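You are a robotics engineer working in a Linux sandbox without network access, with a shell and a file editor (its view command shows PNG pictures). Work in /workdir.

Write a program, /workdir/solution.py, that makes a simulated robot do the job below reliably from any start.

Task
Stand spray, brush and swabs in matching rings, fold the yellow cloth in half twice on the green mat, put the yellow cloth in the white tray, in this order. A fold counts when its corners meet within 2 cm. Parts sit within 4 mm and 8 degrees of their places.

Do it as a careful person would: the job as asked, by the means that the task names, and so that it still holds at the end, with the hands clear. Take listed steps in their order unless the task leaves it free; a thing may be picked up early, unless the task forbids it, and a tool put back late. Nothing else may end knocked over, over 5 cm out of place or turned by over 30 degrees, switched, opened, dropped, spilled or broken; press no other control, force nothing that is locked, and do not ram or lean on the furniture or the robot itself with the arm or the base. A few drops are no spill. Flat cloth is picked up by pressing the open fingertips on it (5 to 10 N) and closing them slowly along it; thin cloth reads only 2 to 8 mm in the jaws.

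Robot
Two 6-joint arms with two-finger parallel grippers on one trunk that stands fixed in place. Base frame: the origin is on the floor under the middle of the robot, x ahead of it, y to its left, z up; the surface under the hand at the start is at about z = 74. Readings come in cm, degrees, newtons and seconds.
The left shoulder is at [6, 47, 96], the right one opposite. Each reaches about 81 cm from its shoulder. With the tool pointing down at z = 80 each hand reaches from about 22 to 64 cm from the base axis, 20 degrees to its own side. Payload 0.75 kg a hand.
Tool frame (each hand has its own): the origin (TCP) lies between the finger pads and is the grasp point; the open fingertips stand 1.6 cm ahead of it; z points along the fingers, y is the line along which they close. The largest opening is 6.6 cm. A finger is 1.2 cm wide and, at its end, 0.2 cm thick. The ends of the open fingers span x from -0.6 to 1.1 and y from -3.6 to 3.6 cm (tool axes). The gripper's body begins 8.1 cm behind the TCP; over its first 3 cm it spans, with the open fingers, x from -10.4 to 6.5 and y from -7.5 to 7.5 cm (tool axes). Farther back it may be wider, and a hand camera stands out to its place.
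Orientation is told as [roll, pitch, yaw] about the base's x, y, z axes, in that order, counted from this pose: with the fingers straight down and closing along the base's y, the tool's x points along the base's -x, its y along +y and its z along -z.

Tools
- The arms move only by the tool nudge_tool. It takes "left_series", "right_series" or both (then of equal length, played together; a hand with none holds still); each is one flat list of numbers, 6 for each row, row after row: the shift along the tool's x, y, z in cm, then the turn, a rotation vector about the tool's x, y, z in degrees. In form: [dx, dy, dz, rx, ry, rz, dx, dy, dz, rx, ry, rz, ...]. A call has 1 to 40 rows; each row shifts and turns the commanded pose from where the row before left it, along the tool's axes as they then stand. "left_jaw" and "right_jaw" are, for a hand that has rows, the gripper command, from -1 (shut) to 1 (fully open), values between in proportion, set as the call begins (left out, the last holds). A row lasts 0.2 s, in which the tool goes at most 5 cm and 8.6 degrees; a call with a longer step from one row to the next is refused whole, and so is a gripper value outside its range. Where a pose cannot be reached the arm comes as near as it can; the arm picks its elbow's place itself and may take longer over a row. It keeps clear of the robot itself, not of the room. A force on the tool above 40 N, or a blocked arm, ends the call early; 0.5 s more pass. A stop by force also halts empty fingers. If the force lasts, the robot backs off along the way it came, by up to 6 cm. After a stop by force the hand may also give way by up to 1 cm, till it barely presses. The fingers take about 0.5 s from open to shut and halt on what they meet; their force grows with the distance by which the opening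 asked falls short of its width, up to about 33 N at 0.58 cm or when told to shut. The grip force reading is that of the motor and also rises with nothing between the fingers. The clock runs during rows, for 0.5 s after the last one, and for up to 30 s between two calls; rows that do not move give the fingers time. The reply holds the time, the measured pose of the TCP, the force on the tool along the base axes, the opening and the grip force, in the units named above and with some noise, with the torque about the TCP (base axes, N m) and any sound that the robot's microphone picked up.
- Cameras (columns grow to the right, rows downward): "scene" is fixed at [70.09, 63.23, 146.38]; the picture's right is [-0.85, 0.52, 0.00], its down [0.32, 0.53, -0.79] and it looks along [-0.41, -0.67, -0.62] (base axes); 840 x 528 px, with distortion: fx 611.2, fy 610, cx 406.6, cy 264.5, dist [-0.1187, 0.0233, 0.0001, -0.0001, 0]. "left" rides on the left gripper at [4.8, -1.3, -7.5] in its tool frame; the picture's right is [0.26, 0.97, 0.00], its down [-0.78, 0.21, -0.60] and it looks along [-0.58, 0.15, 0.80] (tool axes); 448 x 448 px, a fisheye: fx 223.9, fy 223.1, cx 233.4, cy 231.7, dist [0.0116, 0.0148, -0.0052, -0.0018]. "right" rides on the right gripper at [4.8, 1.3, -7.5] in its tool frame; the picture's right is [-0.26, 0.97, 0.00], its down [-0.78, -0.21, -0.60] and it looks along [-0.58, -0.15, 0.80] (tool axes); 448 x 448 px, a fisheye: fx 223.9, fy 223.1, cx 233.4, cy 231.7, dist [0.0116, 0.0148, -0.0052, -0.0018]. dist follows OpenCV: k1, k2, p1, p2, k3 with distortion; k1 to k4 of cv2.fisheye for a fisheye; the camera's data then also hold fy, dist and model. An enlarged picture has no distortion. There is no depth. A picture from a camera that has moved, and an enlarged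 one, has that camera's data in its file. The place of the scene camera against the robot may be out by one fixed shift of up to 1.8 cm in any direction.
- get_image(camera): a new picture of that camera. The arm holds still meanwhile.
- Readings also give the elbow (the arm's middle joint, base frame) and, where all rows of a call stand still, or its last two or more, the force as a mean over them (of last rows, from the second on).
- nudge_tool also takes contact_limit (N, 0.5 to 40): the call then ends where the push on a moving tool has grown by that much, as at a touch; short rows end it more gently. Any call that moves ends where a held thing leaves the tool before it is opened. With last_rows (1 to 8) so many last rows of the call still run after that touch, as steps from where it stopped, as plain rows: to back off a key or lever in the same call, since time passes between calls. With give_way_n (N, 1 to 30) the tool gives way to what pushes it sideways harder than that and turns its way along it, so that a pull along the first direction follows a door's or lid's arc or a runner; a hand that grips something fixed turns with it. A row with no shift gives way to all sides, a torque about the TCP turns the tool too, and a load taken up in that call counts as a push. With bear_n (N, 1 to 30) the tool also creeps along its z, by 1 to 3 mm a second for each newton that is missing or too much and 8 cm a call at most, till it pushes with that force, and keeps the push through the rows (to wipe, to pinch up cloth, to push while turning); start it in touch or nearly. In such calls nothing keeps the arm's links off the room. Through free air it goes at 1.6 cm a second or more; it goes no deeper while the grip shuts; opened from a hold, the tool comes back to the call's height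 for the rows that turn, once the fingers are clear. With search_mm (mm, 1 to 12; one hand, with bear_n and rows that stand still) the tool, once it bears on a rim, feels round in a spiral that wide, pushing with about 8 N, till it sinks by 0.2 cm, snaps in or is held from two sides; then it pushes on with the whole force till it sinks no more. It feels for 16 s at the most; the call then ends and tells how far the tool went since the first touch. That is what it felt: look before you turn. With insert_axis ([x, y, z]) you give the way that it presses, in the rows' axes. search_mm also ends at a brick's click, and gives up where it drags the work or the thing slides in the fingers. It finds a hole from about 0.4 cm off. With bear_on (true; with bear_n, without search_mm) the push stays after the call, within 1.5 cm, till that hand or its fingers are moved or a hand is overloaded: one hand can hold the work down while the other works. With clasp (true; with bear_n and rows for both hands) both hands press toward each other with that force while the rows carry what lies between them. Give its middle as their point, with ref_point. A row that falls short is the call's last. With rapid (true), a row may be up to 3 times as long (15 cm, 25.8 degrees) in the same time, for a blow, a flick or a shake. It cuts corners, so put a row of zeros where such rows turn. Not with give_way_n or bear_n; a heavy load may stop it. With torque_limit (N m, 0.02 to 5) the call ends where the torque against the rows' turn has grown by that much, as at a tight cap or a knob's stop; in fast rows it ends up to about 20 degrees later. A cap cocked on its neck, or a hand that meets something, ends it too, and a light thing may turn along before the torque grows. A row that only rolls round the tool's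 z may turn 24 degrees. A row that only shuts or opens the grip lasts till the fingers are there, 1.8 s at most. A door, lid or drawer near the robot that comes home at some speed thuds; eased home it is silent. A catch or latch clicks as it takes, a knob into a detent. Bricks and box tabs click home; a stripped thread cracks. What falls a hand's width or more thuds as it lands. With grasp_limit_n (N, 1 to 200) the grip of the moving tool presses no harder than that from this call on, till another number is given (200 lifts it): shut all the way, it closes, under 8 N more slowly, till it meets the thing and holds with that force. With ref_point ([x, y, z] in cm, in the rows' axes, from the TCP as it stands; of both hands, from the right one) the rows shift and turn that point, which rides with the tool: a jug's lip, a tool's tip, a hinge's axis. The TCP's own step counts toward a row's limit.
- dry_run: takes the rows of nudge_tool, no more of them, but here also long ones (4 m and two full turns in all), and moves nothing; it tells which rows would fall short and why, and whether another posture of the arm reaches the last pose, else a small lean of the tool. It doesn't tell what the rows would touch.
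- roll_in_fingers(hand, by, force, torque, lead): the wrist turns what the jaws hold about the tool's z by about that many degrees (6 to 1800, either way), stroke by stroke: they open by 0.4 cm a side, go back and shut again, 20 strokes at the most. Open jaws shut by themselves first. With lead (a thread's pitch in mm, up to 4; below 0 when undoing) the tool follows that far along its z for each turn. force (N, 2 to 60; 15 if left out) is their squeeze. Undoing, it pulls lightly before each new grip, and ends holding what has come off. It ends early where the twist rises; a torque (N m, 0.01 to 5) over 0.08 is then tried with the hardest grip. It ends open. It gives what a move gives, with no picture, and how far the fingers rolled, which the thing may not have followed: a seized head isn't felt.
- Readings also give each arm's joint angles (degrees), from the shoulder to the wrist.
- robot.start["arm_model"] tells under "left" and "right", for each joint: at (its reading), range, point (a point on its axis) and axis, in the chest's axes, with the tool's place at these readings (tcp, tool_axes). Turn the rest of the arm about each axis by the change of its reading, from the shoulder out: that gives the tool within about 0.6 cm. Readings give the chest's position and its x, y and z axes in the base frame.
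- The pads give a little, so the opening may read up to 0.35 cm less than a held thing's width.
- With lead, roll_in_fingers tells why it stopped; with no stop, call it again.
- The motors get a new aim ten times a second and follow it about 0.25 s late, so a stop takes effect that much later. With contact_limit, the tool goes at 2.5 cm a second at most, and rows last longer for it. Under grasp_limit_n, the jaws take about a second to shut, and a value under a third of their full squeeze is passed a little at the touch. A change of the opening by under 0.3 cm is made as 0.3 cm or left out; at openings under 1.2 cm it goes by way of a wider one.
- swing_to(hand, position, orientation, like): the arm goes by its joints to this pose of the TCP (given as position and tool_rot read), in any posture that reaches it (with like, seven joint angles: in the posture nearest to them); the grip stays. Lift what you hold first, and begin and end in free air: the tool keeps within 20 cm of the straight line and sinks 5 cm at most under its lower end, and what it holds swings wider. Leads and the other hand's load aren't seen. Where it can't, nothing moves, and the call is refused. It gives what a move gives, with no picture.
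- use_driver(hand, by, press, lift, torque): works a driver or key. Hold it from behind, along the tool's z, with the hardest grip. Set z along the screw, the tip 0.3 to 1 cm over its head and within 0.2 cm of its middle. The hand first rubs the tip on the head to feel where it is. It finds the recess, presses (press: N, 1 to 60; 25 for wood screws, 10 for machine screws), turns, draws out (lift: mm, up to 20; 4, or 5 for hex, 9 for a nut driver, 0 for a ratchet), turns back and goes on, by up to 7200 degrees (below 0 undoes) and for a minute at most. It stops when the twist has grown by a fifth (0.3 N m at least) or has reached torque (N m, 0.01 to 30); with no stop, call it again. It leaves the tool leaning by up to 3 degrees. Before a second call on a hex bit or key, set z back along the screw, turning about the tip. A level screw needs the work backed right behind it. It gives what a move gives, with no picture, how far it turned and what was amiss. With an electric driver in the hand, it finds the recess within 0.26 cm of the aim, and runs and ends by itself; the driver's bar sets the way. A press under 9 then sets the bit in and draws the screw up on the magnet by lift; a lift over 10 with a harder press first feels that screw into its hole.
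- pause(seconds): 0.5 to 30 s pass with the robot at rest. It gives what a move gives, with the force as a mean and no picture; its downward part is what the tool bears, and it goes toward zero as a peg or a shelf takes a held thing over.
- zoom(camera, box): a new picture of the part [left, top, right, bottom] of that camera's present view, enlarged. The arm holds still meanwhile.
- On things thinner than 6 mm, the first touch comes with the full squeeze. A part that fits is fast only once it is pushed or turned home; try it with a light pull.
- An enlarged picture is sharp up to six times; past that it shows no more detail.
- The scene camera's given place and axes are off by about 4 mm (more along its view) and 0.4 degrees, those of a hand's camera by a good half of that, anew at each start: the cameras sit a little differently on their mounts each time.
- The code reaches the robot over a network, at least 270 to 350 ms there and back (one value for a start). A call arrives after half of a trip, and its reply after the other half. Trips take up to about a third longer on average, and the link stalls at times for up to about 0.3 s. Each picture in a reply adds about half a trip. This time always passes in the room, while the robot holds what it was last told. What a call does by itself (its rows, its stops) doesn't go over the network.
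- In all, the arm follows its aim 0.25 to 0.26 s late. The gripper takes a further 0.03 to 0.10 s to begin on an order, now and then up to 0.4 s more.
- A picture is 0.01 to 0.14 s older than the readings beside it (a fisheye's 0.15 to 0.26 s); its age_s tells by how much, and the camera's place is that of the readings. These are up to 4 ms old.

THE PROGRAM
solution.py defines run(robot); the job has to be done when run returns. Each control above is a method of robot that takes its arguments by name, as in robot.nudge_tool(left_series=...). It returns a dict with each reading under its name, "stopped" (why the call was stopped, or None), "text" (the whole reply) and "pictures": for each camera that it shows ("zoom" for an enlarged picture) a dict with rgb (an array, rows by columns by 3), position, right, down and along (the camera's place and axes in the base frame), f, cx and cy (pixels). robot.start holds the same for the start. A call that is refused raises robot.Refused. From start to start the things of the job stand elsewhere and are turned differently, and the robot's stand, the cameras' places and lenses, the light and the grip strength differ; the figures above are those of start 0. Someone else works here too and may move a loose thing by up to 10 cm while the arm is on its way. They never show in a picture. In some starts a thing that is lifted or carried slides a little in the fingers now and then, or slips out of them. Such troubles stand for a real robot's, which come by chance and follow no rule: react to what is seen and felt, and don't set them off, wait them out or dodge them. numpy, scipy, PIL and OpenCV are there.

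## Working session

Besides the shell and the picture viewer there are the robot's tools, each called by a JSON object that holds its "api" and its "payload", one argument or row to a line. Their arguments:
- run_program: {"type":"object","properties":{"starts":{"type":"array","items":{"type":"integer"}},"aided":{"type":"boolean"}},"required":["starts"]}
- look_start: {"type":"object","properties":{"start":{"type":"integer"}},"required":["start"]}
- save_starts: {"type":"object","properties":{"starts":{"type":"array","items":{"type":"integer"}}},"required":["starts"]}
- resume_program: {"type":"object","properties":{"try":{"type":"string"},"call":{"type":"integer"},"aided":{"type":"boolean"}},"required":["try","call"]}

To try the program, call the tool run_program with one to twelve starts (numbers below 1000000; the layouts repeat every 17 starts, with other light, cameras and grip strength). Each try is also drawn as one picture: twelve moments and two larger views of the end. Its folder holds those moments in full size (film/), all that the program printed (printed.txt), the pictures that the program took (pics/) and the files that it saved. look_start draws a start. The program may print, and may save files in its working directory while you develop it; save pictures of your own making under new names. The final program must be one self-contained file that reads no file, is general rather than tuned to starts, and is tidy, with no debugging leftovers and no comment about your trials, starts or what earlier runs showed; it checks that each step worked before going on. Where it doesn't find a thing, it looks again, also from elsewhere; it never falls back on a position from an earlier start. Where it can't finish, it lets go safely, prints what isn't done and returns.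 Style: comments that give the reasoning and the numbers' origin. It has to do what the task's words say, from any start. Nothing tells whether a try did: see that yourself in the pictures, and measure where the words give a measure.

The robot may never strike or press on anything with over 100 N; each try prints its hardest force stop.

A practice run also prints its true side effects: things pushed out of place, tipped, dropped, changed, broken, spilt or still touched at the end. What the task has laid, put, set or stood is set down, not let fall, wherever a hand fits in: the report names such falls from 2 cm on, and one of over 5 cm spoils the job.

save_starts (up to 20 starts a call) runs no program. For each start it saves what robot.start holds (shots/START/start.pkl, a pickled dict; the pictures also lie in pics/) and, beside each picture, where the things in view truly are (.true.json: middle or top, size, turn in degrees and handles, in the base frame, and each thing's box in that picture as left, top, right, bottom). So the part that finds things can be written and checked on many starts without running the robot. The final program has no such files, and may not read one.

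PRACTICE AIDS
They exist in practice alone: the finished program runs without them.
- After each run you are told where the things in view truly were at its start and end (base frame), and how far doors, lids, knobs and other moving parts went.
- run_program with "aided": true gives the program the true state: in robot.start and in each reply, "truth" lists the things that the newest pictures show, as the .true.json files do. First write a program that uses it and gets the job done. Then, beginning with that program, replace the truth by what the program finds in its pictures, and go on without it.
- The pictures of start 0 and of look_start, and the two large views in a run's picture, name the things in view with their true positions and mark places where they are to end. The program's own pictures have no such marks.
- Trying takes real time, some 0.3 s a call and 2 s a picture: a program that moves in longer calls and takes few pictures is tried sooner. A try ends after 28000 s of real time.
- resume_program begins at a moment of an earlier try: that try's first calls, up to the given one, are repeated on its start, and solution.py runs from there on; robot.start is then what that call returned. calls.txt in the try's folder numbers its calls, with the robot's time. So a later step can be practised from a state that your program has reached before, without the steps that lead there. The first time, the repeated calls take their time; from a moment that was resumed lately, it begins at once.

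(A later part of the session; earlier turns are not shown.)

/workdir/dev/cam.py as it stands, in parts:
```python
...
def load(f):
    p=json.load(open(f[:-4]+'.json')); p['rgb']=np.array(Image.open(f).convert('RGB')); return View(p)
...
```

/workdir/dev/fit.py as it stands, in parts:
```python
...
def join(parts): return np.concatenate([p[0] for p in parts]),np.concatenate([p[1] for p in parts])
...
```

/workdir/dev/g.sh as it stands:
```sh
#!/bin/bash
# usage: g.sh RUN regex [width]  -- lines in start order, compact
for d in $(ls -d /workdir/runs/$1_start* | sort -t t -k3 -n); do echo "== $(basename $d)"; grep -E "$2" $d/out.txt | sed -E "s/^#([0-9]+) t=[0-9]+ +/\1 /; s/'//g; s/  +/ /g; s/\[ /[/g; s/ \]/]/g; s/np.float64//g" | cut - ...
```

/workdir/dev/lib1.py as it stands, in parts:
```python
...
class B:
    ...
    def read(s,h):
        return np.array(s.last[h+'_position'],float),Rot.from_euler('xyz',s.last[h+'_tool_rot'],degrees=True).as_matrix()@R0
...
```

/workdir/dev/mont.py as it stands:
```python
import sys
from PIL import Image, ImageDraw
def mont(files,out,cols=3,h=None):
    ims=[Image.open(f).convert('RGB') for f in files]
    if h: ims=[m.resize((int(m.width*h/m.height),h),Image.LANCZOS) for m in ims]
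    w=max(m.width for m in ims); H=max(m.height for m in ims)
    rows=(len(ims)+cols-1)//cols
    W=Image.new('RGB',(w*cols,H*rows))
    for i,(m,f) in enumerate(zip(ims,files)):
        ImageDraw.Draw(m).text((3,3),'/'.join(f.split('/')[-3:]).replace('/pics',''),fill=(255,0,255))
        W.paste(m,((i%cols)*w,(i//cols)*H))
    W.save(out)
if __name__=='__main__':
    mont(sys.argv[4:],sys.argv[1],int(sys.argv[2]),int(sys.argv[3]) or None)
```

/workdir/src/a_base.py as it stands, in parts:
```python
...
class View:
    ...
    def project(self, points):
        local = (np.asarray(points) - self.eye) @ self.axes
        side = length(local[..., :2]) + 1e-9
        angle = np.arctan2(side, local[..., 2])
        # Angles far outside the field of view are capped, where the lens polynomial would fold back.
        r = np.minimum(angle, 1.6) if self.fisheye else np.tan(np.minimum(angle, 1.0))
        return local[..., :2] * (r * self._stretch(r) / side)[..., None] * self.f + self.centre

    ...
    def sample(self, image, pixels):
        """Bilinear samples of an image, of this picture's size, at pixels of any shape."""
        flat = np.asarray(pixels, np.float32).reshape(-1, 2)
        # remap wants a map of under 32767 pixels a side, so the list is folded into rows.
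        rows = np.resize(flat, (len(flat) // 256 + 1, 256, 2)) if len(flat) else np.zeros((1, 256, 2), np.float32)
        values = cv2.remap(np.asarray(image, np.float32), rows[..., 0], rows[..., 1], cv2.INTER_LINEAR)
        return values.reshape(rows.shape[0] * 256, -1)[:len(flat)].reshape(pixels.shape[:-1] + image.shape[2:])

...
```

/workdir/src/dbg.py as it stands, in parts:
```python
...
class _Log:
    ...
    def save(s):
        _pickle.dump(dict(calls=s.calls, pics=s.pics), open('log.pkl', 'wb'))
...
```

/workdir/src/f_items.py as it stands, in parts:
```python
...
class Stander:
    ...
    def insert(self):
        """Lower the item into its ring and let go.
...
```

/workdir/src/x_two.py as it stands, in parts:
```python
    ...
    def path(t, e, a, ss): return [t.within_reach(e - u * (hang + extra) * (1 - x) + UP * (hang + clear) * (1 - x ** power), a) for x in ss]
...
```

```bash
cd /workdir; dev/g.sh 025 'FOLD1|FIX1' 120 | head -60; grep -n "def drag" -A14 src/old/x_hang_025.py | cut -c1-240; grep -n "FIX1" -B8 src/old/x_hang_025.py | cut -c1-240
```

```text
== 025_start0
43 FOLD1 c [36.7, 6.5, 74.4] top 76.1 c0 [29.5 23.3 76.1] 3-0 [1. -1.8 -1.8] 2-1 [0.3 -0.9 -0.1] 0-1 [0.7 32.1 1.7] max 
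== 025_start24
43 FOLD1 c [37.7, 6.6, 74.4] top 76.7 c0 [30. 23. 74.5] 3-0 [0.5 -0.1 -0.2] 2-1 [-1.1 -0.1 -0.2] 0-1 [-1. 32.3 0.] max 3
55 FIX1right c [37.4, 6.6, 74.4] top 76.6 c0 [29.8 23.2 74.5] 3-0 [0.7 -0.3 -0.2] 2-1 [0.2 -0.3 -0.1] 0-1 [0.1 32.3 0.1]
== 025_start38
43 FOLD1 c [37.4, 1.7, 74.4] top 75.7 c0 [29.6 18.6 74.5] 3-0 [0.2 -1.1 -0.2] 2-1 [0.9 -1.1 -0.1] 0-1 [0. 32.3 0.1] max 
== 025_start64
43 FOLD1 c [37.3, 6.7, 74.4] top 75.5 c0 [29.8 23.7 74.5] 3-0 [0.5 -0.7 -0.2] 2-1 [0.2 -0.7 -0.1] 0-1 [0.5 32.3 0.1] max
== 025_start70
44 FOLD1 c [37.3, -3.9, 74.4] top 75.6 c0 [29.5 13.7 74.4] 3-0 [0.2 -2.3 -0.1] 2-1 [3.3 -2.1 0.] 0-1 [0.7 32.4 0.1] max 
56 FIX1right c [37.9, -4.0, 74.5] top 76.6 c0 [29.2 12.7 74.5] 3-0 [0.5 -1.3 -0.2] 2-1 [-0.1 -1.4 -0.2] 0-1 [-3. 32.1 0.
== 025_start100
43 FOLD1 c [37.0, -3.5, 74.4] top 75.5 c0 [29.7 13.6 74.5] 3-0 [0.5 -0.9 -0.2] 2-1 [0.3 -0.7 -0.1] 0-1 [0.8 32.4 0.1] ma
== 025_start105
43 FOLD1 c [37.3, 6.1, 74.4] top 75.5 c0 [29.5 22.9 74.5] 3-0 [0.3 -0.8 -0.2] 2-1 [0.4 -0.8 -0.1] 0-1 [-0.2 32.3 0.1] ma
== 025_start128
43 FOLD1 c [37.1, 6.3, 74.4] top 75.6 c0 [29.5 23.4 74.5] 3-0 [0.3 -1.2 -0.2] 2-1 [0.6 -1. -0.1] 0-1 [0.4 32.4 0.1] max 
== 025_start141
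43 FOLD1 c [36.9, -3.5, 74.4] top 75.5 c0 [29.2 13.4 74.5] 3-0 [0.4 -0.8 -0.2] 2-1 [0.2 -0.8 -0.1] 0-1 [0.1 32.3 0.1] ma
== 025_start153
43 FOLD1 c [37.4, 6.5, 74.4] top 75.6 c0 [29.4 23.4 74.5] 3-0 [0.2 -1.4 -0.2] 2-1 [0.4 -0.6 0.] 0-1 [-0.2 32.4 0.2] max 
== 025_start177
43 FOLD1 c [36.9, 6.7, 74.4] top 75.6 c0 [29.7 23.8 74.5] 3-0 [0.2 -0.9 -0.2] 2-1 [0.3 -0.9 -0.1] 0-1 [0.8 32.3 0.1] max
== 025_start191
43 FOLD1 c [37.0, 1.1, 74.4] top 75.5 c0 [29.1 17.9 74.5] 3-0 [0.4 -0.8 -0.2] 2-1 [0. -0.7 -0.2] 0-1 [-0.6 32.4 0.] max 
155-        half = length(mids[0] - mids[1]) / 2; yaw = wrap(mat.yaw - bearing(ts[0].point - ts[1].point) + 90)
156-        centre = mat.middle - left * 1.0
157-        ends = [centre - away * 3.0 + left * half * h.side + UP * 0.6 for h in hands]
158-        lay(F, ts, ends, yaw, away, 16.1 - 2.4, 5, 1.4, '1', 2.0)
159-        sheet = F.see(2); CLOTH(rig, 'FOLD1', [R], {R: sheet.middle}, 12)
160-        for hand, top, bottom in ((L, 0, 3), (R, 1, 2)) * 2:
161-            c = np.array(TRUE('yellow cloth')); err = (c[bottom] - c[top]) @ away - 0.2
162-            if abs(err) > 0.8:
163:                top_drag(F, hand, c[top] - left * hand.side * 3 + away * (3 if err < 0 else 9), away * err, 2); sheet = F.see(2); CLOTH(rig, 'FIX1' + hand.name)
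```

```bash
cd /workdir; cat > dev/kv.py <<'E'
import sys, pickle, glob, os, re
import numpy as np, cv2
def load_src(*names):
    g = {}
    src = ''.join(open('/workdir/src/' + n).read() + '\n' for n in ('a_base.py', 'dbg.py') + names)
    exec(compile(src, 'src', 'exec'), g); return g
def views_of(G, f):
    d = pickle.load(open(f, 'rb')); vs = []
    for w in d['views']:
        v = G['View'].__new__(G['View']); v.__dict__.update(w); v.smooth = cv2.GaussianBlur(v.rgb.astype(np.float32), (0, 0), 0.7); vs.append(v)
    return vs, d
def ortho(v, c, half, n, z):
    s = np.linspace(half, -half, n); X, Y = np.meshgrid(s, s, indexing='ij')
    P = np.dstack([c[0] + X, c[1] + Y, np.full_like(X, z)])
    return v.sample(v.rgb, v.project(P)).clip(0, 255).astype(np.uint8)
def mark(m, c, half, p, col):
    n = m.shape[0]; cv2.circle(m, (int((half - (p[1] - c[1])) / 2 / half * n), int((half - (p[0] - c[0])) / 2 / half * n)), 2, col, -1)
def sheet(ims, cols, f='/tmp/m.png'):
    from PIL import Image
    h = max(m.shape[0] for m in ims); w = max(m.shape[1] for m in ims)
    out = np.zeros((h * ((len(ims) - 1) // cols + 1), w * cols, 3), np.uint8)
    for k, m in enumerate(ims): out[k // cols * h:k // cols * h + m.shape[0], k % cols * w:k % cols * w + m.shape[1]] = m
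    Image.fromarray(out).save(f)
def runs(r): return sorted(glob.glob(f'/workdir/runs/{r}_start*'), key=lambda d: int(d.split('start')[-1]))
E
cat > /tmp/a.py <<'E'
import sys; sys.path.insert(0,'/workdir/dev'); from kv import *
G = load_src('b_rig.py')
ims=[]
for d in runs('031'):
    f = glob.glob(d+'/keep_*_FOLD2.pkl')
    if not f: continue
    vs, k = views_of(G, f[0]); c = np.array(k['truth']['own_corners']); m0=c.mean(0)
    for v in (vs[0], vs[1], vs[3]):
        m = ortho(v, m0, 4, 210, 74.6)
        for p, col in zip(c, ((255,0,0),(0,0,255),(255,0,255),(0,0,0))): mark(m, m0, 4, p, col)
        ims.append(m)
sheet(ims, 9)
E
python3 /tmp/a.py
```

```text
(no output)
```

View /tmp/m.png

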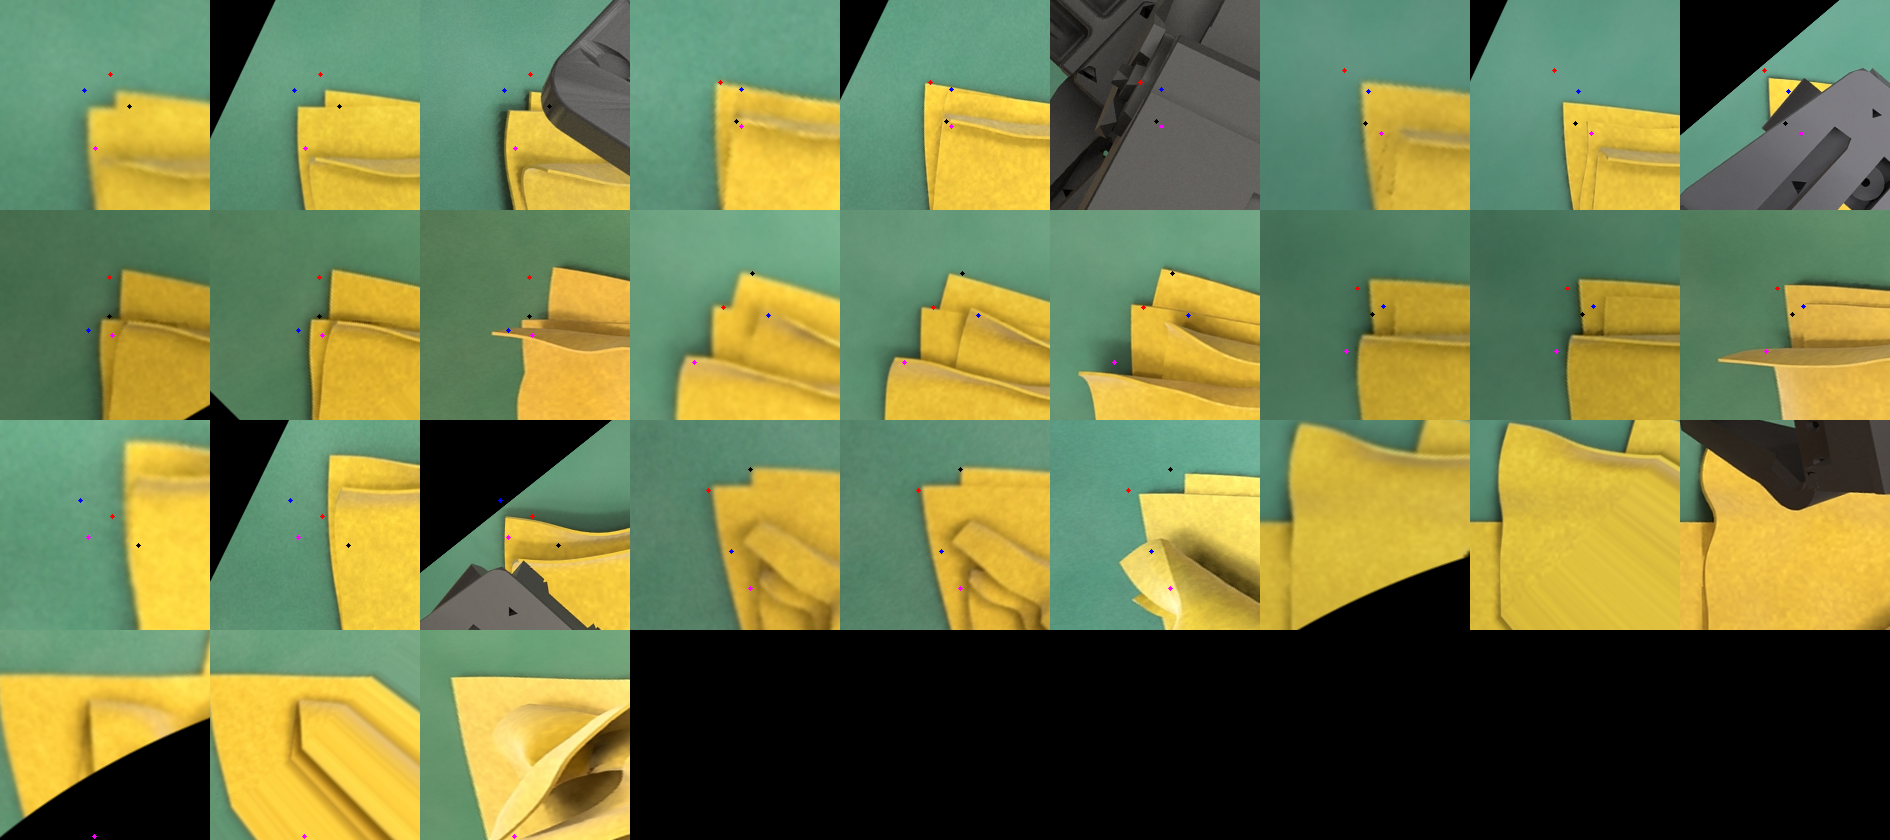

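```bash
cd /workdir; for s in 0 19 37 55 92 128; do echo "== $s"; awk '/opened/{f=1} f' runs/031_start$s/out.txt | grep -E "opened|FOLD2|touch|swept|PINCHED|EMPTY|gripped|curve|over|laid|TRAY|text" | sed -E "s/^#([0-9]+) t=[0-9]+ +/\1 /; s/  +/ /g; s/\[ /[/g; s/ \]/]/g" | cut -c1-130; done; python3 dev/mont.py /tmp/m.png 6 260 $(for s in 19 37 55 92; do ls runs/031_start$s/dbg_*down2.png runs/031_start$s/dbg_*FOLD2_left.png; ls runs/031_start$s/dbg_*pinch.png | tail -1; ls runs/031_start$s/dbg_*curve.png runs/031_start$s/dbg_*overT.png runs/031_start$s/dbg_*TRAY.png; done)
```

```text
== 0
86 opened x [1.2 -2.2 -4.2] y [0.7 1.1 0.9] z [0.2 4.5 2.8] max 6.0 top 78.8
89 FOLD2 x [1.2 0.6 -1.6] y [0.7 1.7 1.3] z [0.2 0.5 1.9] max 3.3 top 76.3
90 text: None ['left hand out of reach, approached as far as the arm can: row 11 (row 11: the arm is stretched; short by 1.1 cm an
107 touch right 20 [0.18 0.1 0.12] [-6.2, -9.8, 6.9]
112 swept (0.1, 0.2, -0.0, -0.2) [0.57]
117 PINCHED right 0 20 0.29 d 2.4
117 gripped x [1.2 0.4 -1.9] y [0.7 1.7 1.3] z [0.2 0.6 1.9] max 3.6 top 77.6
120 curve x [1.3 0.4 -2.3] y [0.6 1.4 1.6] z [0.2 0.6 1.9] max 4.1 top 84.9
123 over x [0.2 -0.1 -2.2] y [0.7 1.6 2.] z [1.7 1.1 1.4] max 3.3 top 85.7
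127 laid x [1.1 0.2 -2.3] y [0.6 1.6 2.2] z [0.2 0.6 1.9] max 4.1 top 80.4
133 TRAY x [1. 0.1 -2.4] y [0.6 1.6 2.2] z [0.2 0.6 1.9] max 4.1 top 76.7
== 19
74 opened x [1.5 1.1 0.1] y [0.8 -0.1 0.] z [0.1 0.4 1.9] max 2.4 top 77.7
77 FOLD2 x [1.5 1.2 -0.2] y [0.7 -0.1 -0.2] z [0.1 0.4 1.9] max 2.6 top 77.4
78 text: None ['left hand out of reach, approached as far as the arm can: row 10 (row 10: the arm is stretched; short by 0.5 cm an
95 touch right 32 [0.34 0.2 -0.31] [-2.7, -3.6, 6.5]
100 swept (0.2, 0.3, 0.3, -0.3) [0.87]
106 PINCHED right 0 32 0.72 d 2.9
106 gripped x [1.5 1.1 -0.7] y [0.7 0. -0.2] z [0.1 0.4 2.] max 3.1 top 77.6
109 curve x [1.3 -0.2 -2.] y [0.4 -0.3 -0.2] z [0.1 0.5 1.9] max 3.8 top 84.4
112 over x [0.4 -0.2 -1.4] y [0.4 -0.1 0.] z [1.5 0.2 0.5] max 2.1 top 85.4
116 laid x [0.6 -0.9 -2.2] y [0.4 0.1 0.4] z [1.6 0.6 1.8] max 2.9 top 81.0
119 text: None ['right hand out of reach, approached as far as the arm can: row 5 (row 5: joint 6 at its end (1 is at the shoulder
122 TRAY x [0.7 -0.8 -2.4] y [0.4 0.1 0.4] z [1.3 0.5 1.8] max 3.1 top 77.2
== 37
74 opened x [2. 1.2 -0.4] y [0.8 -0.1 -0.6] z [0.1 0.3 1.9] max 3.3 top 76.4
77 FOLD2 x [2. 1.2 -0.4] y [0.8 -0.1 -0.6] z [0.1 0.3 1.9] max 3.3 top 76.4
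78 text: None ['left hand out of reach, approached as far as the arm can: row 10 (row 10: the arm is stretched; short by 0.5 cm an
95 touch right 22 [0.3 0.17 -0.] [-6.7, -9.7, 5.4]
100 swept (0.2, 0.3, 0.1, -0.2) [0.32]
106 PINCHED right 0 22 0.32 d 2.5
106 gripped x [1.9 0.3 -1.3] y [0.9 0.2 -0.3] z [0. 0.4 1.9] max 3.9 top 78.2
109 curve x [1.6 -0.4 -2.] y [0.7 0.3 -0.1] z [0.1 0.4 1.8] max 4.0 top 83.9
112 over x [0.2 -0.6 -2.] y [0.7 0.5 0.2] z [2.2 0.7 1.6] max 2.6 top 84.8
116 laid x [1.4 -0.8 -2.1] y [0.7 0.7 0.6] z [0.2 0.4 1.8] max 3.9 top 79.7
119 text: None ['right hand out of reach, approached as far as the arm can: row 7 (row 7: joint 6 at its end (1 is at the shoulder
122 TRAY x [1.4 -0.7 -2.1] y [0.7 0.7 0.6] z [0.2 0.4 1.8] max 3.9 top 76.8
== 55
74 opened x [1.5 -2.3 -4.1] y [0.1 0.3 -0.1] z [0.1 3.6 2.2] max 6.0 top 78.3
77 FOLD2 x [1.5 -0.5 -0.7] y [0.1 0.8 -0.1] z [0.1 0.4 1.8] max 2.8 top 76.9
95 touch right 20 [0.29 0.21 0.4] [-4.6, -8.1, 5.9]
100 swept (0.2, 0.3, 0.2, -0.3) [0.76]
105 PINCHED right 0 20 0.34 d 2.9
105 gripped x [1.6 -0.5 -0.9] y [0.1 0.8 0.1] z [0.1 0.4 1.8] max 3.0 top 78.0
108 curve x [1.5 -1.5 -2.1] y [-0. 0.7 0.2] z [0.1 0.4 1.8] max 4.0 top 84.0
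111 over x [0.2 -0.9 -1.7] y [0. 0.9 0.7] z [1.5 -1. 0.4] max 2.9 top 85.0
115 laid x [0.9 -1.8 -2.6] y [-0.2 1.1 1.] z [1.2 0.2 1.7] max 3.7 top 79.5
121 TRAY x [1. -1.8 -2.6] y [-0.1 1.1 1.] z [1. 0.2 1.7] max 3.8 top 77.3
== 92
76 opened x [1. 0.1 -2.7] y [0.6 -0.6 1.2] z [0.2 1.6 2.] max 4.2 top 78.2
79 FOLD2 x [1. 0.3 -1.4] y [0.6 -0.4 1.] z [0.2 0.4 1.9] max 3.0 top 76.7
97 touch right 12 [0.35 0.01 -0.06] [-4.7, -7.3, 7.2]
102 swept (0.2, 0.1, 0.1, -0.2) [0.87]
108 PINCHED right 0 12 0.82 d 2.9
108 gripped x [1.3 0.4 -1.4] y [0.5 -0.4 0.9] z [0.1 0.4 1.9] max 3.3 top 78.1
111 curve x [1.1 -1.1 -2.9] y [0.4 -0.9 0.4] z [0.2 0.4 1.8] max 4.3 top 82.9
114 over x [0.3 -0.7 -2.] y [0.1 -0.9 0.6] z [1.4 -0.4 0.4] max 2.6 top 83.3
118 laid x [1.2 -1.1 -2.4] y [0.2 -0.8 0.7] z [0.2 0.4 1.7] max 3.9 top 78.1
121 text: None ['right hand out of reach, approached as far as the arm can: row 8 (row 8: joint 6 at its end (1 is at the shoulder
124 TRAY x [1.1 -1.2 -2.5] y [0.3 -0.8 0.8] z [0.2 0.4 1.7] max 3.9 top 76.9
== 128
87 opened x [1.1 1.7 -0.7] y [1. 2.2 2.1] z [0.1 0.6 1.9] max 2.9 top 77.7
90 FOLD2 x [1.1 1.7 0.3] y [1. 2.2 1.9] z [0.2 0.6 1.9] max 2.8 top 76.5
91 text: None ['left hand out of reach, approached as far as the arm can: row 10 (row 10: the arm is stretched; short by 0.4 cm an
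111 touch right 30 [0.31 0.24 0.24] [-4.2, -5.4, 4.9]
116 swept (0.1, 0.2, 0.2, -0.1) [0.41]
121 PINCHED right 0 30 0.34 d 2.9
121 gripped x [1.2 1.5 0.1] y [0.9 2.2 2.] z [0.2 0.6 1.9] max 2.8 top 77.8
124 curve x [1. 0.6 -0.7] y [0.9 2.2 2.] z [0.2 0.7 1.9] max 2.9 top 84.5
127 over x [0.7 0.5 -0.7] y [0.8 2.5 2.5] z [1.2 1. 2.1] max 3.3 top 86.0
131 laid x [0.6 0.5 -0.6] y [0.9 2.4 2.7] z [0.2 0.6 1.8] max 3.3 top 80.9
137 TRAY x [0.6 0.6 -0.5] y [0.9 2.4 2.7] z [0.2 0.5 1.7] max 3.2 top 76.9
```

View /tmp/m.png

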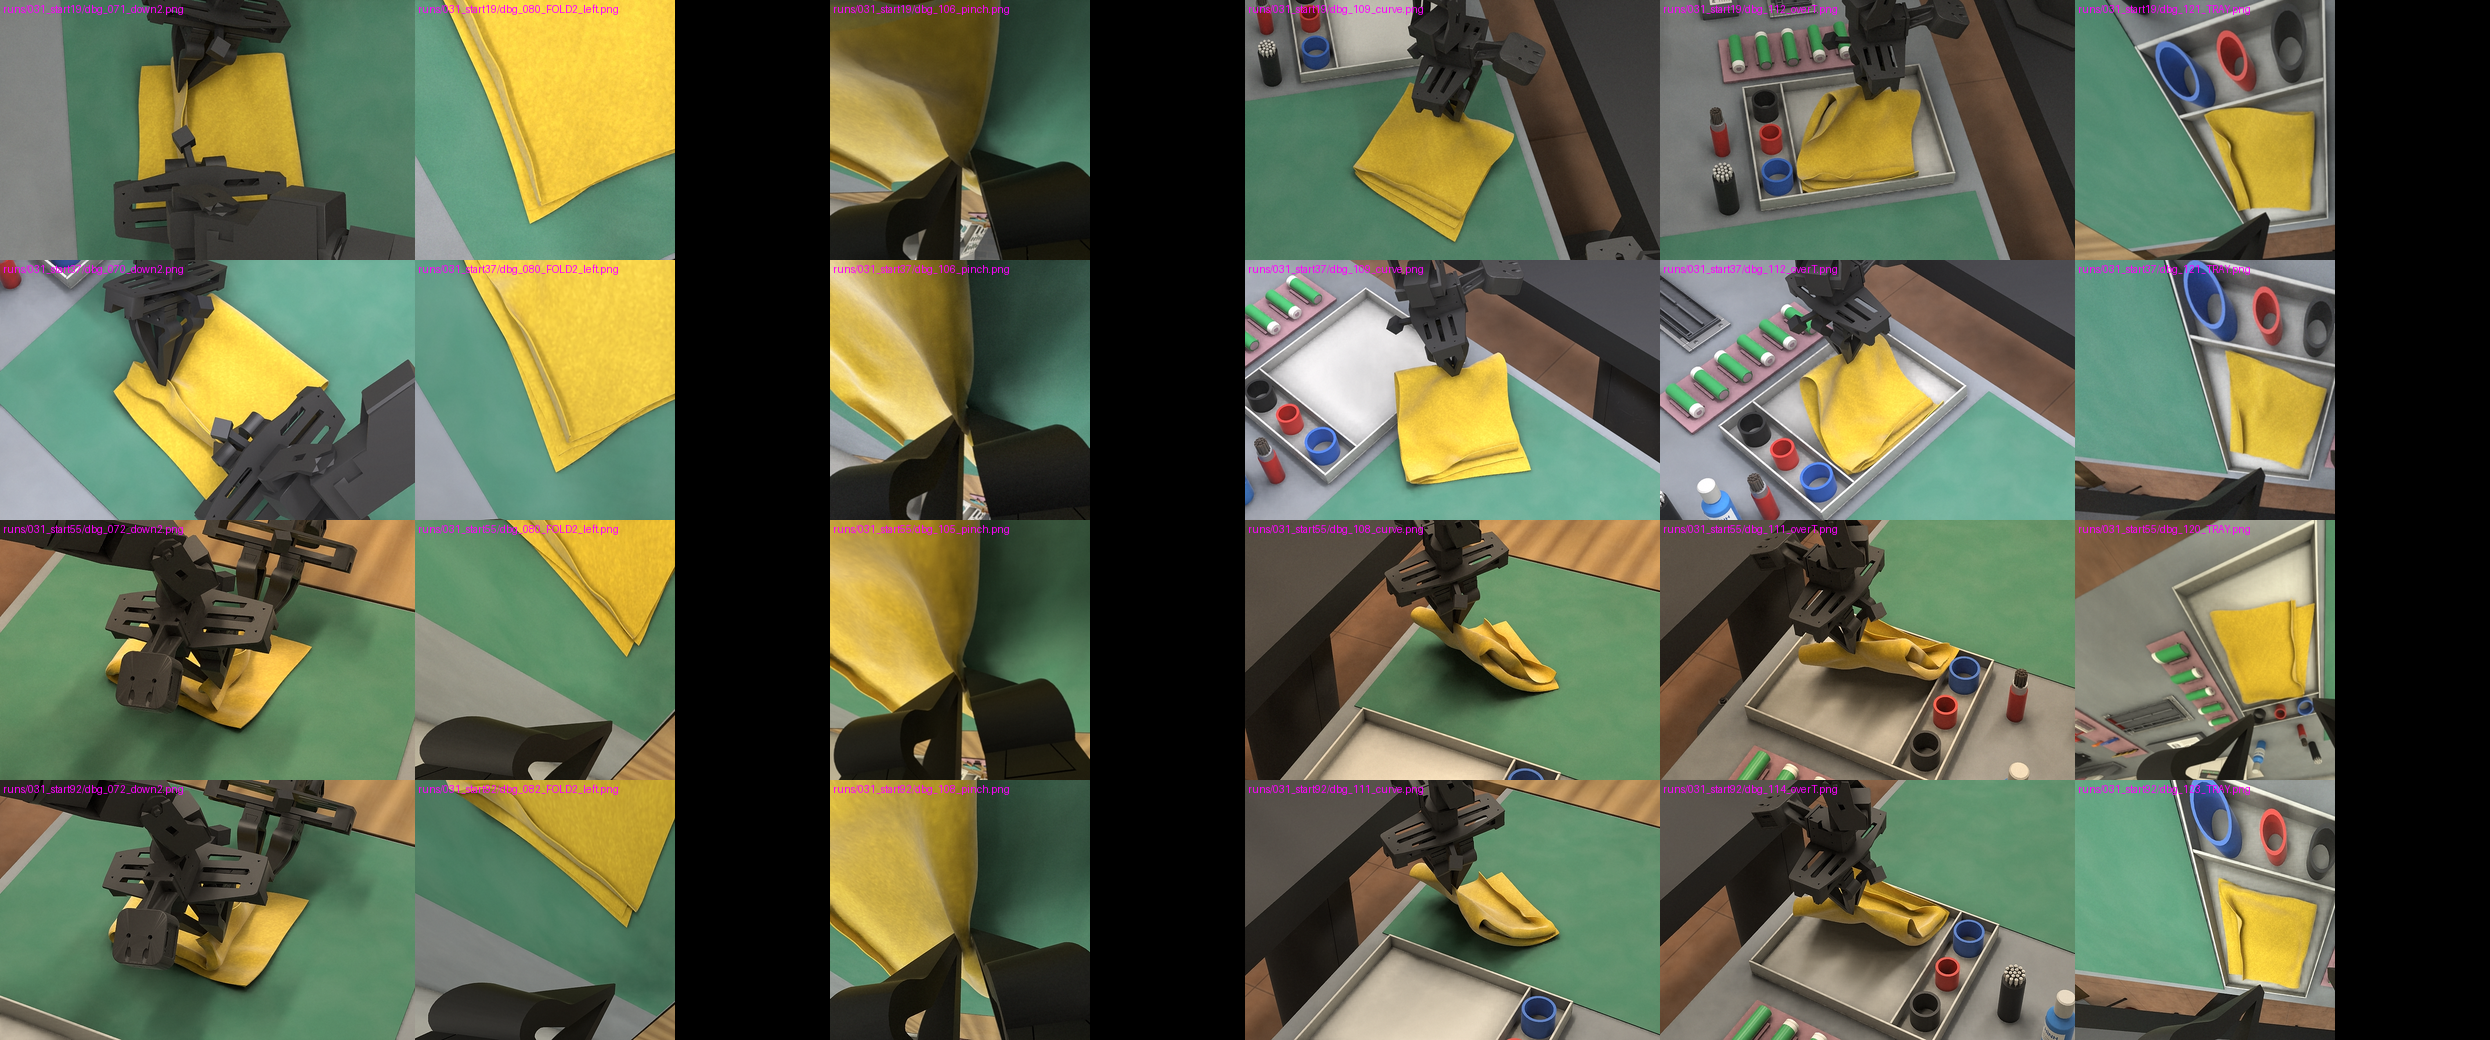

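```bash
cd /workdir; for r in 024 025 026 028; do echo "#### $r"; grep -n "V = dict" -A2 src/old/x_hang_$r.py | cut -c1-330; done; grep -n "def transfer" -A32 src/old/x_hang_028.py | cut -c1-260
```

```text
#### 024
135:        V = dict(mode='slow', force=8, e=(8.0, 6.0)[VAR % 2], H=(8, 11)[VAR // 2 % 2], roll=(5.5, 8, 11)[VAR // 4 % 3], d=3.2, short=0.3, carry='drag'); P('V', V)
136-        bench = Bench(robot); bench.survey(); rig = bench.rig; mat = bench.mat
137-        F = Folder(bench); sheet = F.see(1); hands = rig.hands; L, R = hands
#### 025
149:        V = dict(mode='slow', force=8, w=(4.1, 4.45)[VAR // 2 % 2], e=(9.0, 10.3, 11.6)[VAR // 4 % 3], dip=VAR % 2, H=8, roll=10, d=3.3, short=0.0, dT=(2.5, 3.4)[VAR % 2], rT=(14, 8)[VAR // 2 % 2], carry='drag'); P('V', V)
150-        bench = Bench(robot); bench.survey(); rig = bench.rig; mat = bench.mat
151-        F = Folder(bench); sheet = F.see(1); hands = rig.hands; L, R = hands
#### 026
161:        V = dict(turn=VAR % 2, extra=(2, 6)[VAR // 2 % 2], d1=(2.4, 3.0, 2.0)[VAR // 4 % 3], d2=(3.0, 2.5, 3.5)[VAR // 4 % 3], spread=0.0, dT=3.0, rT=10, carry='drag'); P('V', V)
162-        bench = Bench(robot); bench.survey(); rig = bench.rig; mat = bench.mat
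163-        F = Folder(bench); sheet = F.see(1); hands = rig.hands; L, R = hands
#### 028
186:        V = dict(mode='slow', force=8, w=4.45, e=(2.6, 4.5)[VAR % 2], e2=2.2, lean=14, H=17, d=(2.6, 3.3)[VAR // 2 % 2], roll=(10, 14, 7.5)[VAR // 4 % 3], over=-0.5, dT=(2.5, 3.2)[VAR // 3 % 2], rT=12, carry=('drag', 'hang')[(VAR + VAR // 2) % 2]); P('V', V)
187-        bench = Bench(robot); bench.survey(); rig = bench.rig; mat = bench.mat
188-        F = Folder(bench); sheet = F.see(1); hands = rig.hands; L, R = hands
83:def transfer(F, bench, sheet, out, V):
84-    rig, R = F.rig, bench.right
85-    for views in bench.overviews(bench.beyond_tray()):
86-        if bench.see_tray(views): break
87-    tray = bench.tray; o = sheet.outline
88-    out = max((sheet.away, -sheet.away, sheet.left, -sheet.left), key=lambda d: d @ out); side = np.cross(UP, out)
89-    middle = out * ((o @ out).max() + (o @ out).min()) / 2 + side * ((o @ side).max() + (o @ side).min()) / 2 + UP * MAT_TOP
90-    rim = middle + out * ((o[np.abs((o - middle) @ side) < 1] - middle) @ out).max(); span = 2 * length(rim - middle)
91-    t = pinch(F, R, rim, out, V['dT'], 4, V['rT']); p = t.point
92-    u = heading(tray.yaw - 90); yaw = wrap(bearing(u) - bearing(out)); hang = span - 1.3
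93-    end = at_height(tray.well + u * 5.9, TRAY_FLOOR + 1.0); axes = turn(UP * yaw) @ t.axes
94-    if V['carry'] == 'drag':
95-        H = 10; mid = at_height(end - u * 9, TABLE + H)
96-        rig.move({R: [reachable(t, at_height(p + out * 2, TABLE + H), t.axes), reachable(t, mid, axes)]}, step=1.2, hold=1)
97-        SCENE(rig, 'overT', t.point - UP * 7, 15)
98-        rig.move({R: [reachable(t, end - u * 9 * (1 - x) + UP * (mid[2] - end[2]) * (1 - x ** 1.4), axes) for x in np.linspace(0.1, 1, 10)]}, step=1.0, hold=1)
99-    else:
100-        high = TABLE + hang + 5; start = end - u * (hang + 2)
101-        rig.move({R: [reachable(t, at_height(p - out * x * 3, p[2] + (high - p[2]) * x), t.axes) for x in np.linspace(0.2, 1, 5)] + [reachable(t, at_height(start, high), axes)]}, step=1.2, hold=3)
102-        SCENE(rig, 'overT', t.point - UP * 9, 15)
103-        rig.move({R: [reachable(t, start + u * (hang + 2) * x + UP * (hang + 1) * (1 - x ** 1.4), axes) for x in np.linspace(0, 1, 13)]}, step=1.2, hold=1)
104-    CLOTH(rig, '  laid')
105-    rig.stay([R], 2, jaws={R: 2.4})
106-    rig.move({R: [raised(R.pose, 6)]}, step=1.0)
107-    bench.travel({R: (at_height(tray.well - heading(0) * 5, TABLE + 18), tool_axes(0))}, jaws={R: 6.6})
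108-    CLOTH(rig, 'TRAY', [R], {R: tray.well}, 12); P('well', tray.well, TRUE('white tray'))
109-
110-def flip(F, bench, sheet, V):
111-    rig, R, L, mat = F.rig, bench.right, bench.left, bench.mat; o = sheet.outline
112-    c = np.array(TRUE('yellow cloth')); c[:, 2] = MAT_TOP; a, b = (c[1] + c[2]) / 2, (c[0] + c[3]) / 2
113-    left = unit(b - a); away = np.cross(left, UP); m = a + away * V['e']
114-    rim = m - left * ((o[np.abs((o - m) @ away) < 1] - m) @ -left).max()
115-    t = pinch(F, R, rim, -left, V['d'], 2, V['roll']); p = t.point; H = V['H']; upright = tool_axes(t.yaw)
```

```bash
cd /workdir; for r in 026 028; do for d in $(ls -d runs/${r}_start* | sort -t t -k3 -n); do echo "$d $(grep -E ' V ' $d/out.txt | sed -E "s/.* V //; s/'//g" | cut -c1-130)"; grep -E " (FOLD2|gripped|TRAY|laid|hung|hang) " $d/out.txt | sed -E "s/^#([0-9]+) t=[0-9]+ +/ /; s/  +/ /g; s/\[ /[/g; s/ \]/]/g" | cut -c1-75 | tail -4; done; done | head -90
```

```text
runs/026_start0 {turn: 0, extra: 2, d1: 2.4, d2: 3.0, spread: 0.0, dT: 3.0, rT: 10, carry: drag}
runs/026_start24 {turn: 1, extra: 2, d1: 2.4, d2: 3.0, spread: 0.0, dT: 3.0, rT: 10, carry: drag}
 FOLD2 c [38.9, 1.4, 75.5] top 78.2 c0 [35. -7.9 74.3] 3-0 [-2.4 15. 0.] 2-
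 laid c [40.3, -23.9, 76.4] top 82.0 c0 [35.4 -15.1 75.1] 3-0 [9.2 2.1 2.6]
 TRAY c [40.3, -23.8, 76.2] top 81.1 c0 [35.3 -15.1 75.1] 3-0 [9.3 2. 2.8] 
runs/026_start38 {turn: 0, extra: 6, d1: 2.4, d2: 3.0, spread: 0.0, dT: 3.0, rT: 10, carry: drag}
 FOLD2 c [37.2, 3.8, 75.1] top 77.8 c0 [28.7 9.6 74.5] 3-0 [5.4 3. 0.2] 2-1
 laid c [39.2, -29.6, 75.0] top 77.8 c0 [29.9 -20.2 74.5] 3-0 [5.8 -0.2 3.3
 TRAY c [39.2, -29.6, 74.9] top 77.8 c0 [29.9 -20.2 74.5] 3-0 [5.8 -0.2 3.3
runs/026_start64 {turn: 1, extra: 6, d1: 2.4, d2: 3.0, spread: 0.0, dT: 3.0, rT: 10, carry: drag}
 FOLD2 c [38.1, 1.9, 75.5] top 78.4 c0 [30.9 -5.9 74.3] 3-0 [-5.1 10.4 0.] 
 laid c [39.0, -18.5, 76.1] top 78.9 c0 [29.2 -17.4 78.] 3-0 [5.1 11.7 -3.6
 TRAY c [39.1, -18.4, 76.1] top 78.8 c0 [29.3 -17.4 78.] 3-0 [5. 11.7 -3.6]
runs/026_start70 {turn: 0, extra: 2, d1: 3.0, d2: 2.5, spread: 0.0, dT: 3.0, rT: 10, carry: drag}
 FOLD2 c [41.2, 4.6, 75.5] top 79.3 c0 [33.9 14.2 74.3] 3-0 [9.5 2.1 0.] 2-
 laid c [39.7, -33.0, 75.8] top 78.9 c0 [30.4 -24.3 77.8] 3-0 [10.8 3.5 -2.
 TRAY c [39.7, -32.9, 75.8] top 79.0 c0 [30.5 -24.6 78.] 3-0 [10.7 3.8 -2.7
runs/026_start100 {turn: 1, extra: 2, d1: 3.0, d2: 2.5, spread: 0.0, dT: 3.0, rT: 10, carry: drag}
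 FOLD2 c [40.6, 0.4, 75.2] top 78.3 c0 [34.6 -8.9 74.3] 3-0 [-4.4 16.5 0.3]
 laid c [39.3, -31.4, 76.0] top 79.8 c0 [37.9 -22.6 76.5] 3-0 [3.5 6.1 -2.1
 TRAY c [39.3, -31.3, 76.0] top 79.8 c0 [37.9 -22.6 76.4] 3-0 [3.5 6.1 -2.1
runs/026_start105 {turn: 0, extra: 6, d1: 3.0, d2: 2.5, spread: 0.0, dT: 3.0, rT: 10, carry: drag}
 FOLD2 c [36.6, 8.5, 75.5] top 78.2 c0 [30.3 15.6 74.3] 3-0 [16.5 -15.1 0.]
 laid c [38.3, -26.2, 75.9] top 80.0 c0 [29.2 -23. 76.5] 3-0 [13. -3.1 -2.]
 TRAY c [38.3, -25.9, 75.9] top 79.1 c0 [29.2 -23. 76.2] 3-0 [13. -3.1 -1.6
runs/026_start128 {turn: 1, extra: 6, d1: 3.0, d2: 2.5, spread: 0.0, dT: 3.0, rT: 10, carry: drag}
 FOLD2 c [38.9, 3.0, 75.4] top 78.5 c0 [34.9 -7.1 75.2] 3-0 [-6. 19.2 -0.9]
 laid c [39.2, -21.8, 75.8] top 78.9 c0 [36.2 -19.6 74.5] 3-0 [7.1 13.7 -0.
 TRAY c [39.2, -21.9, 75.9] top 78.5 c0 [36.2 -19.6 74.5] 3-0 [7.1 13.7 -0.
runs/026_start141 {turn: 0, extra: 2, d1: 2.0, d2: 3.5, spread: 0.0, dT: 3.0, rT: 10, carry: drag}
 FOLD2 c [41.2, 4.5, 75.5] top 79.4 c0 [32. 10. 74.4] 3-0 [12.2 4.7 2.2] 2-
 laid c [39.7, -33.9, 75.5] top 79.4 c0 [31.1 -25.3 77.1] 3-0 [12.2 0.8 0.7
 TRAY c [39.7, -33.8, 75.5] top 79.4 c0 [31.1 -25.3 77.1] 3-0 [12.2 0.7 0.7
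runs/026_start153 {turn: 1, extra: 2, d1: 2.0, d2: 3.5, spread: 0.0, dT: 3.0, rT: 10, carry: drag}
 FOLD2 c [39.9, 1.7, 75.2] top 78.8 c0 [29.6 -7.1 74.3] 3-0 [-2.4 12.9 0.1]
 laid c [40.2, -23.4, 75.6] top 79.0 c0 [32. -13.6 77.1] 3-0 [9. -1.5 1.5] 
 TRAY c [40.2, -23.3, 75.6] top 78.7 c0 [32. -13.7 76.3] 3-0 [9. -1.6 2.2] 
runs/026_start177 {turn: 0, extra: 6, d1: 2.0, d2: 3.5, spread: 0.0, dT: 3.0, rT: 10, carry: drag}
 FOLD2 c [39.6, 5.7, 75.5] top 79.1 c0 [31.3 10.3 74.5] 3-0 [8.8 8.3 -0.1] 
 laid c [39.6, -24.8, 75.8] top 78.8 c0 [31.1 -16.5 74.5] 3-0 [7.6 4.9 1.3]
 TRAY c [39.6, -24.8, 75.8] top 78.8 c0 [31.1 -16.6 74.5] 3-0 [7.7 5.1 1.6]
runs/026_start191 {turn: 1, extra: 6, d1: 2.0, d2: 3.5, spread: 0.0, dT: 3.0, rT: 10, carry: drag}
 FOLD2 c [38.2, 1.6, 75.5] top 78.6 c0 [33.1 -8.5 75.] 3-0 [-6.7 16.1 -0.7]
runs/028_start1 {mode: slow, force: 8, w: 4.45, e: 2.6, e2: 2.2, lean: 14, H: 17, d: 2.6, roll: 10, over: -0.5, dT: 2.5, rT: 12, carry: drag}
 FOLD2 c [39.3, 3.4, 74.8] top 76.5 c0 [32.6 11.8 74.3] 3-0 [-2.8 -2.5 0.] 
 laid c [39.3, -24.3, 75.0] top 77.7 c0 [32.7 -15.4 74.5] 3-0 [-2.6 -2.6 0.
 TRAY c [39.3, -24.3, 74.9] top 77.4 c0 [32.7 -15.4 74.5] 3-0 [-2.6 -2.6 0.
runs/028_start25 {mode: slow, force: 8, w: 4.45, e: 4.5, e2: 2.2, lean: 14, H: 17, d: 2.6, roll: 10, over: -0.5, dT: 2.5, rT: 12, carry: hang}
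 FOLD2 c [37.6, 1.8, 74.7] top 77.9 c0 [28.5 9.6 74.5] 3-0 [1.2 0.1 -0.2] 2
 laid c [39.0, -20.3, 76.0] top 79.3 c0 [38.5 -5.8 74.4] 3-0 [-5.1 -11. 0.1
 TRAY c [39.0, -20.2, 75.9] top 79.3 c0 [38.5 -5.9 74.4] 3-0 [-5.1 -10.9 0.
runs/028_start39 {mode: slow, force: 8, w: 4.45, e: 2.6, e2: 2.2, lean: 14, H: 17, d: 3.3, roll: 10, over: -0.5, dT: 2.5, rT: 12, carry: hang}
 FOLD2 c [36.4, 0.7, 74.8] top 77.4 c0 [27.1 7.8 74.4] 3-0 [2.6 0.9 -0.1] 2
 laid c [39.8, -29.7, 76.1] top 79.8 c0 [38.5 -14.6 74.3] 3-0 [-2.3 -12.5 0
 TRAY c [39.8, -29.6, 76.1] top 79.8 c0 [38.5 -14.6 74.3] 3-0 [-2.3 -12.5 0
runs/028_start65 {mode: slow, force: 8, w: 4.45, e: 4.5, e2: 2.2, lean: 14, H: 17, d: 3.3, roll: 10, over: -0.5, dT: 3.2, rT: 12, carry: drag}
 FOLD2 c [36.8, -0.2, 74.8] top 77.3 c0 [27.6 6.9 74.3] 3-0 [2.1 0.9 0.] 2-
 laid c [39.1, -25.3, 75.1] top 78.2 c0 [30.1 -17.1 74.5] 3-0 [2.3 -1.7 0.]
 TRAY c [39.2, -25.4, 74.9] top 77.0 c0 [30.1 -17.2 74.5] 3-0 [2.3 -1.6 0.]
runs/028_start71 {mode: slow, force: 8, w: 4.45, e: 2.6, e2: 2.2, lean: 14, H: 17, d: 2.6, roll: 14, over: -0.5, dT: 3.2, rT: 12, carry: drag}
 FOLD2 c [38.0, 2.3, 74.8] top 77.4 c0 [26.7 9.4 74.3] 3-0 [4.5 0.9 0.] 2-1
 laid c [39.3, -24.4, 75.1] top 78.2 c0 [29.2 -16.7 75.2] 3-0 [4.1 0.3 -0.7
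 TRAY c [39.5, -24.4, 75.1] top 77.6 c0 [29.2 -16.7 75.1] 3-0 [4.1 0.3 -0.6
runs/028_start101 {mode: slow, force: 8, w: 4.45, e: 4.5, e2: 2.2, lean: 14, H: 17, d: 2.6, roll: 14, over: -0.5, dT: 3.2, rT: 12, carry: hang}
 FOLD2 c [36.1, 2.0, 74.7] top 76.5 c0 [27.9 9.7 74.5] 3-0 [0.6 -0.2 -0.2] 
 laid c [38.5, -25.2, 75.4] top 78.0 c0 [30.4 -17.2 74.6] 3-0 [2.2 -0.9 -0.
 TRAY c [38.5, -25.2, 75.3] top 77.7 c0 [30.3 -17.2 74.6] 3-0 [2.2 -0.9 -0.
runs/028_start106 {mode: slow, force: 8, w: 4.45, e: 2.6, e2: 2.2, lean: 14, H: 17, d: 3.3, roll: 14, over: -0.5, dT: 2.5, rT: 12, carry: hang}
 FOLD2 c [38.9, 1.7, 74.6] top 77.2 c0 [30.9 9.4 74.5] 3-0 [0.7 -0.3 -0.2] 
 laid c [39.4, -29.4, 75.6] top 79.1 c0 [32.3 -23. 74.5] 3-0 [2. 0. 0.] 2-1
 TRAY c [39.5, -29.2, 75.6] top 78.3 c0 [32.3 -23. 74.5] 3-0 [2. 0. 0.] 2-1
runs/028_start129 {mode: slow, force: 8, w: 4.45, e: 4.5, e2: 2.2, lean: 14, H: 17, d: 3.3, roll: 14, over: -0.5, dT: 2.5, rT: 12, carry: drag}
 FOLD2 c [38.6, -0.1, 75.3] top 78.8 c0 [27.3 3.3 74.3] 3-0 [4.2 6. 0.1] 2-
 laid c [39.2, -23.7, 75.3] top 78.4 c0 [29.2 -18.5 75.9] 3-0 [4.3 3.9 1.2]
 TRAY c [39.2, -23.6, 75.3] top 78.3 c0 [29.2 -18.5 75.9] 3-0 [4.3 3.8 1.2]
runs/028_start142 {mode: slow, force: 8, w: 4.45, e: 2.6, e2: 2.2, lean: 14, H: 17, d: 2.6, roll: 7.5, over: -0.5, dT: 2.5, rT: 12, carry: drag}
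 FOLD2 c [40.1, 2.3, 74.7] top 77.7 c0 [31.8 9.7 74.5] 3-0 [0.7 -0.4 -0.2] 
 laid c [38.0, -23.9, 75.0] top 77.7 c0 [30.7 -16.1 74.7] 3-0 [0.7 -0.8 -0.
 TRAY c [38.1, -24.0, 74.9] top 77.5 c0 [30.7 -16.1 74.7] 3-0 [0.7 -0.8 -0.
runs/028_start154 {mode: slow, force: 8, w: 4.45, e: 4.5, e2: 2.2, lean: 14, H: 17, d: 2.6, roll: 7.5, over: -0.5, dT: 3.2, rT: 12, carry: hang}
 FOLD2 c [39.0, 2.2, 74.9] top 78.3 c0 [30.2 10.1 74.5] 3-0 [1.6 1.5 -0.2] 
 laid c [39.3, -26.5, 75.9] top 80.4 c0 [30.7 -21.4 74.5] 3-0 [2.4 1.4 0.] 
 TRAY c [39.1, -26.4, 76.0] top 79.9 c0 [30.7 -21.4 74.5] 3-0 [2.4 1.4 0.] 
runs/028_start178 {mode: slow, force: 8, w: 4.45, e: 2.6, e2: 2.2, lean: 14, H: 17, d: 3.3, roll: 7.5, over: -0.5, dT: 3.2, rT: 12, carry: hang}
 FOLD2 c [38.6, 2.0, 74.7] top 76.9 c0 [30.5 9.7 74.5] 3-0 [0.7 0.1 -0.2] 2
 laid c [39.5, -24.8, 75.4] top 77.5 c0 [35.2 -17.8 74.5] 3-0 [1.8 1.3 0.] 
 TRAY c [39.5, -24.7, 75.5] top 78.1 c0 [35.2 -17.8 74.5] 3-0 [1.8 1.3 0.] 
runs/028_start192 {mode: slow, force: 8, w: 4.45, e: 4.5, e2: 2.2, lean: 14, H: 17, d: 3.3, roll: 7.5, over: -0.5, dT: 3.2, rT: 12, carry: drag}
 FOLD2 c [36.9, 1.3, 74.7] top 76.6 c0 [29.2 9.6 74.5] 3-0 [0.3 -0.9 -0.2] 
 laid c [38.3, -35.3, 75.0] top 78.2 c0 [29.9 -27.8 74.7] 3-0 [0.8 -0.1 -0.
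```

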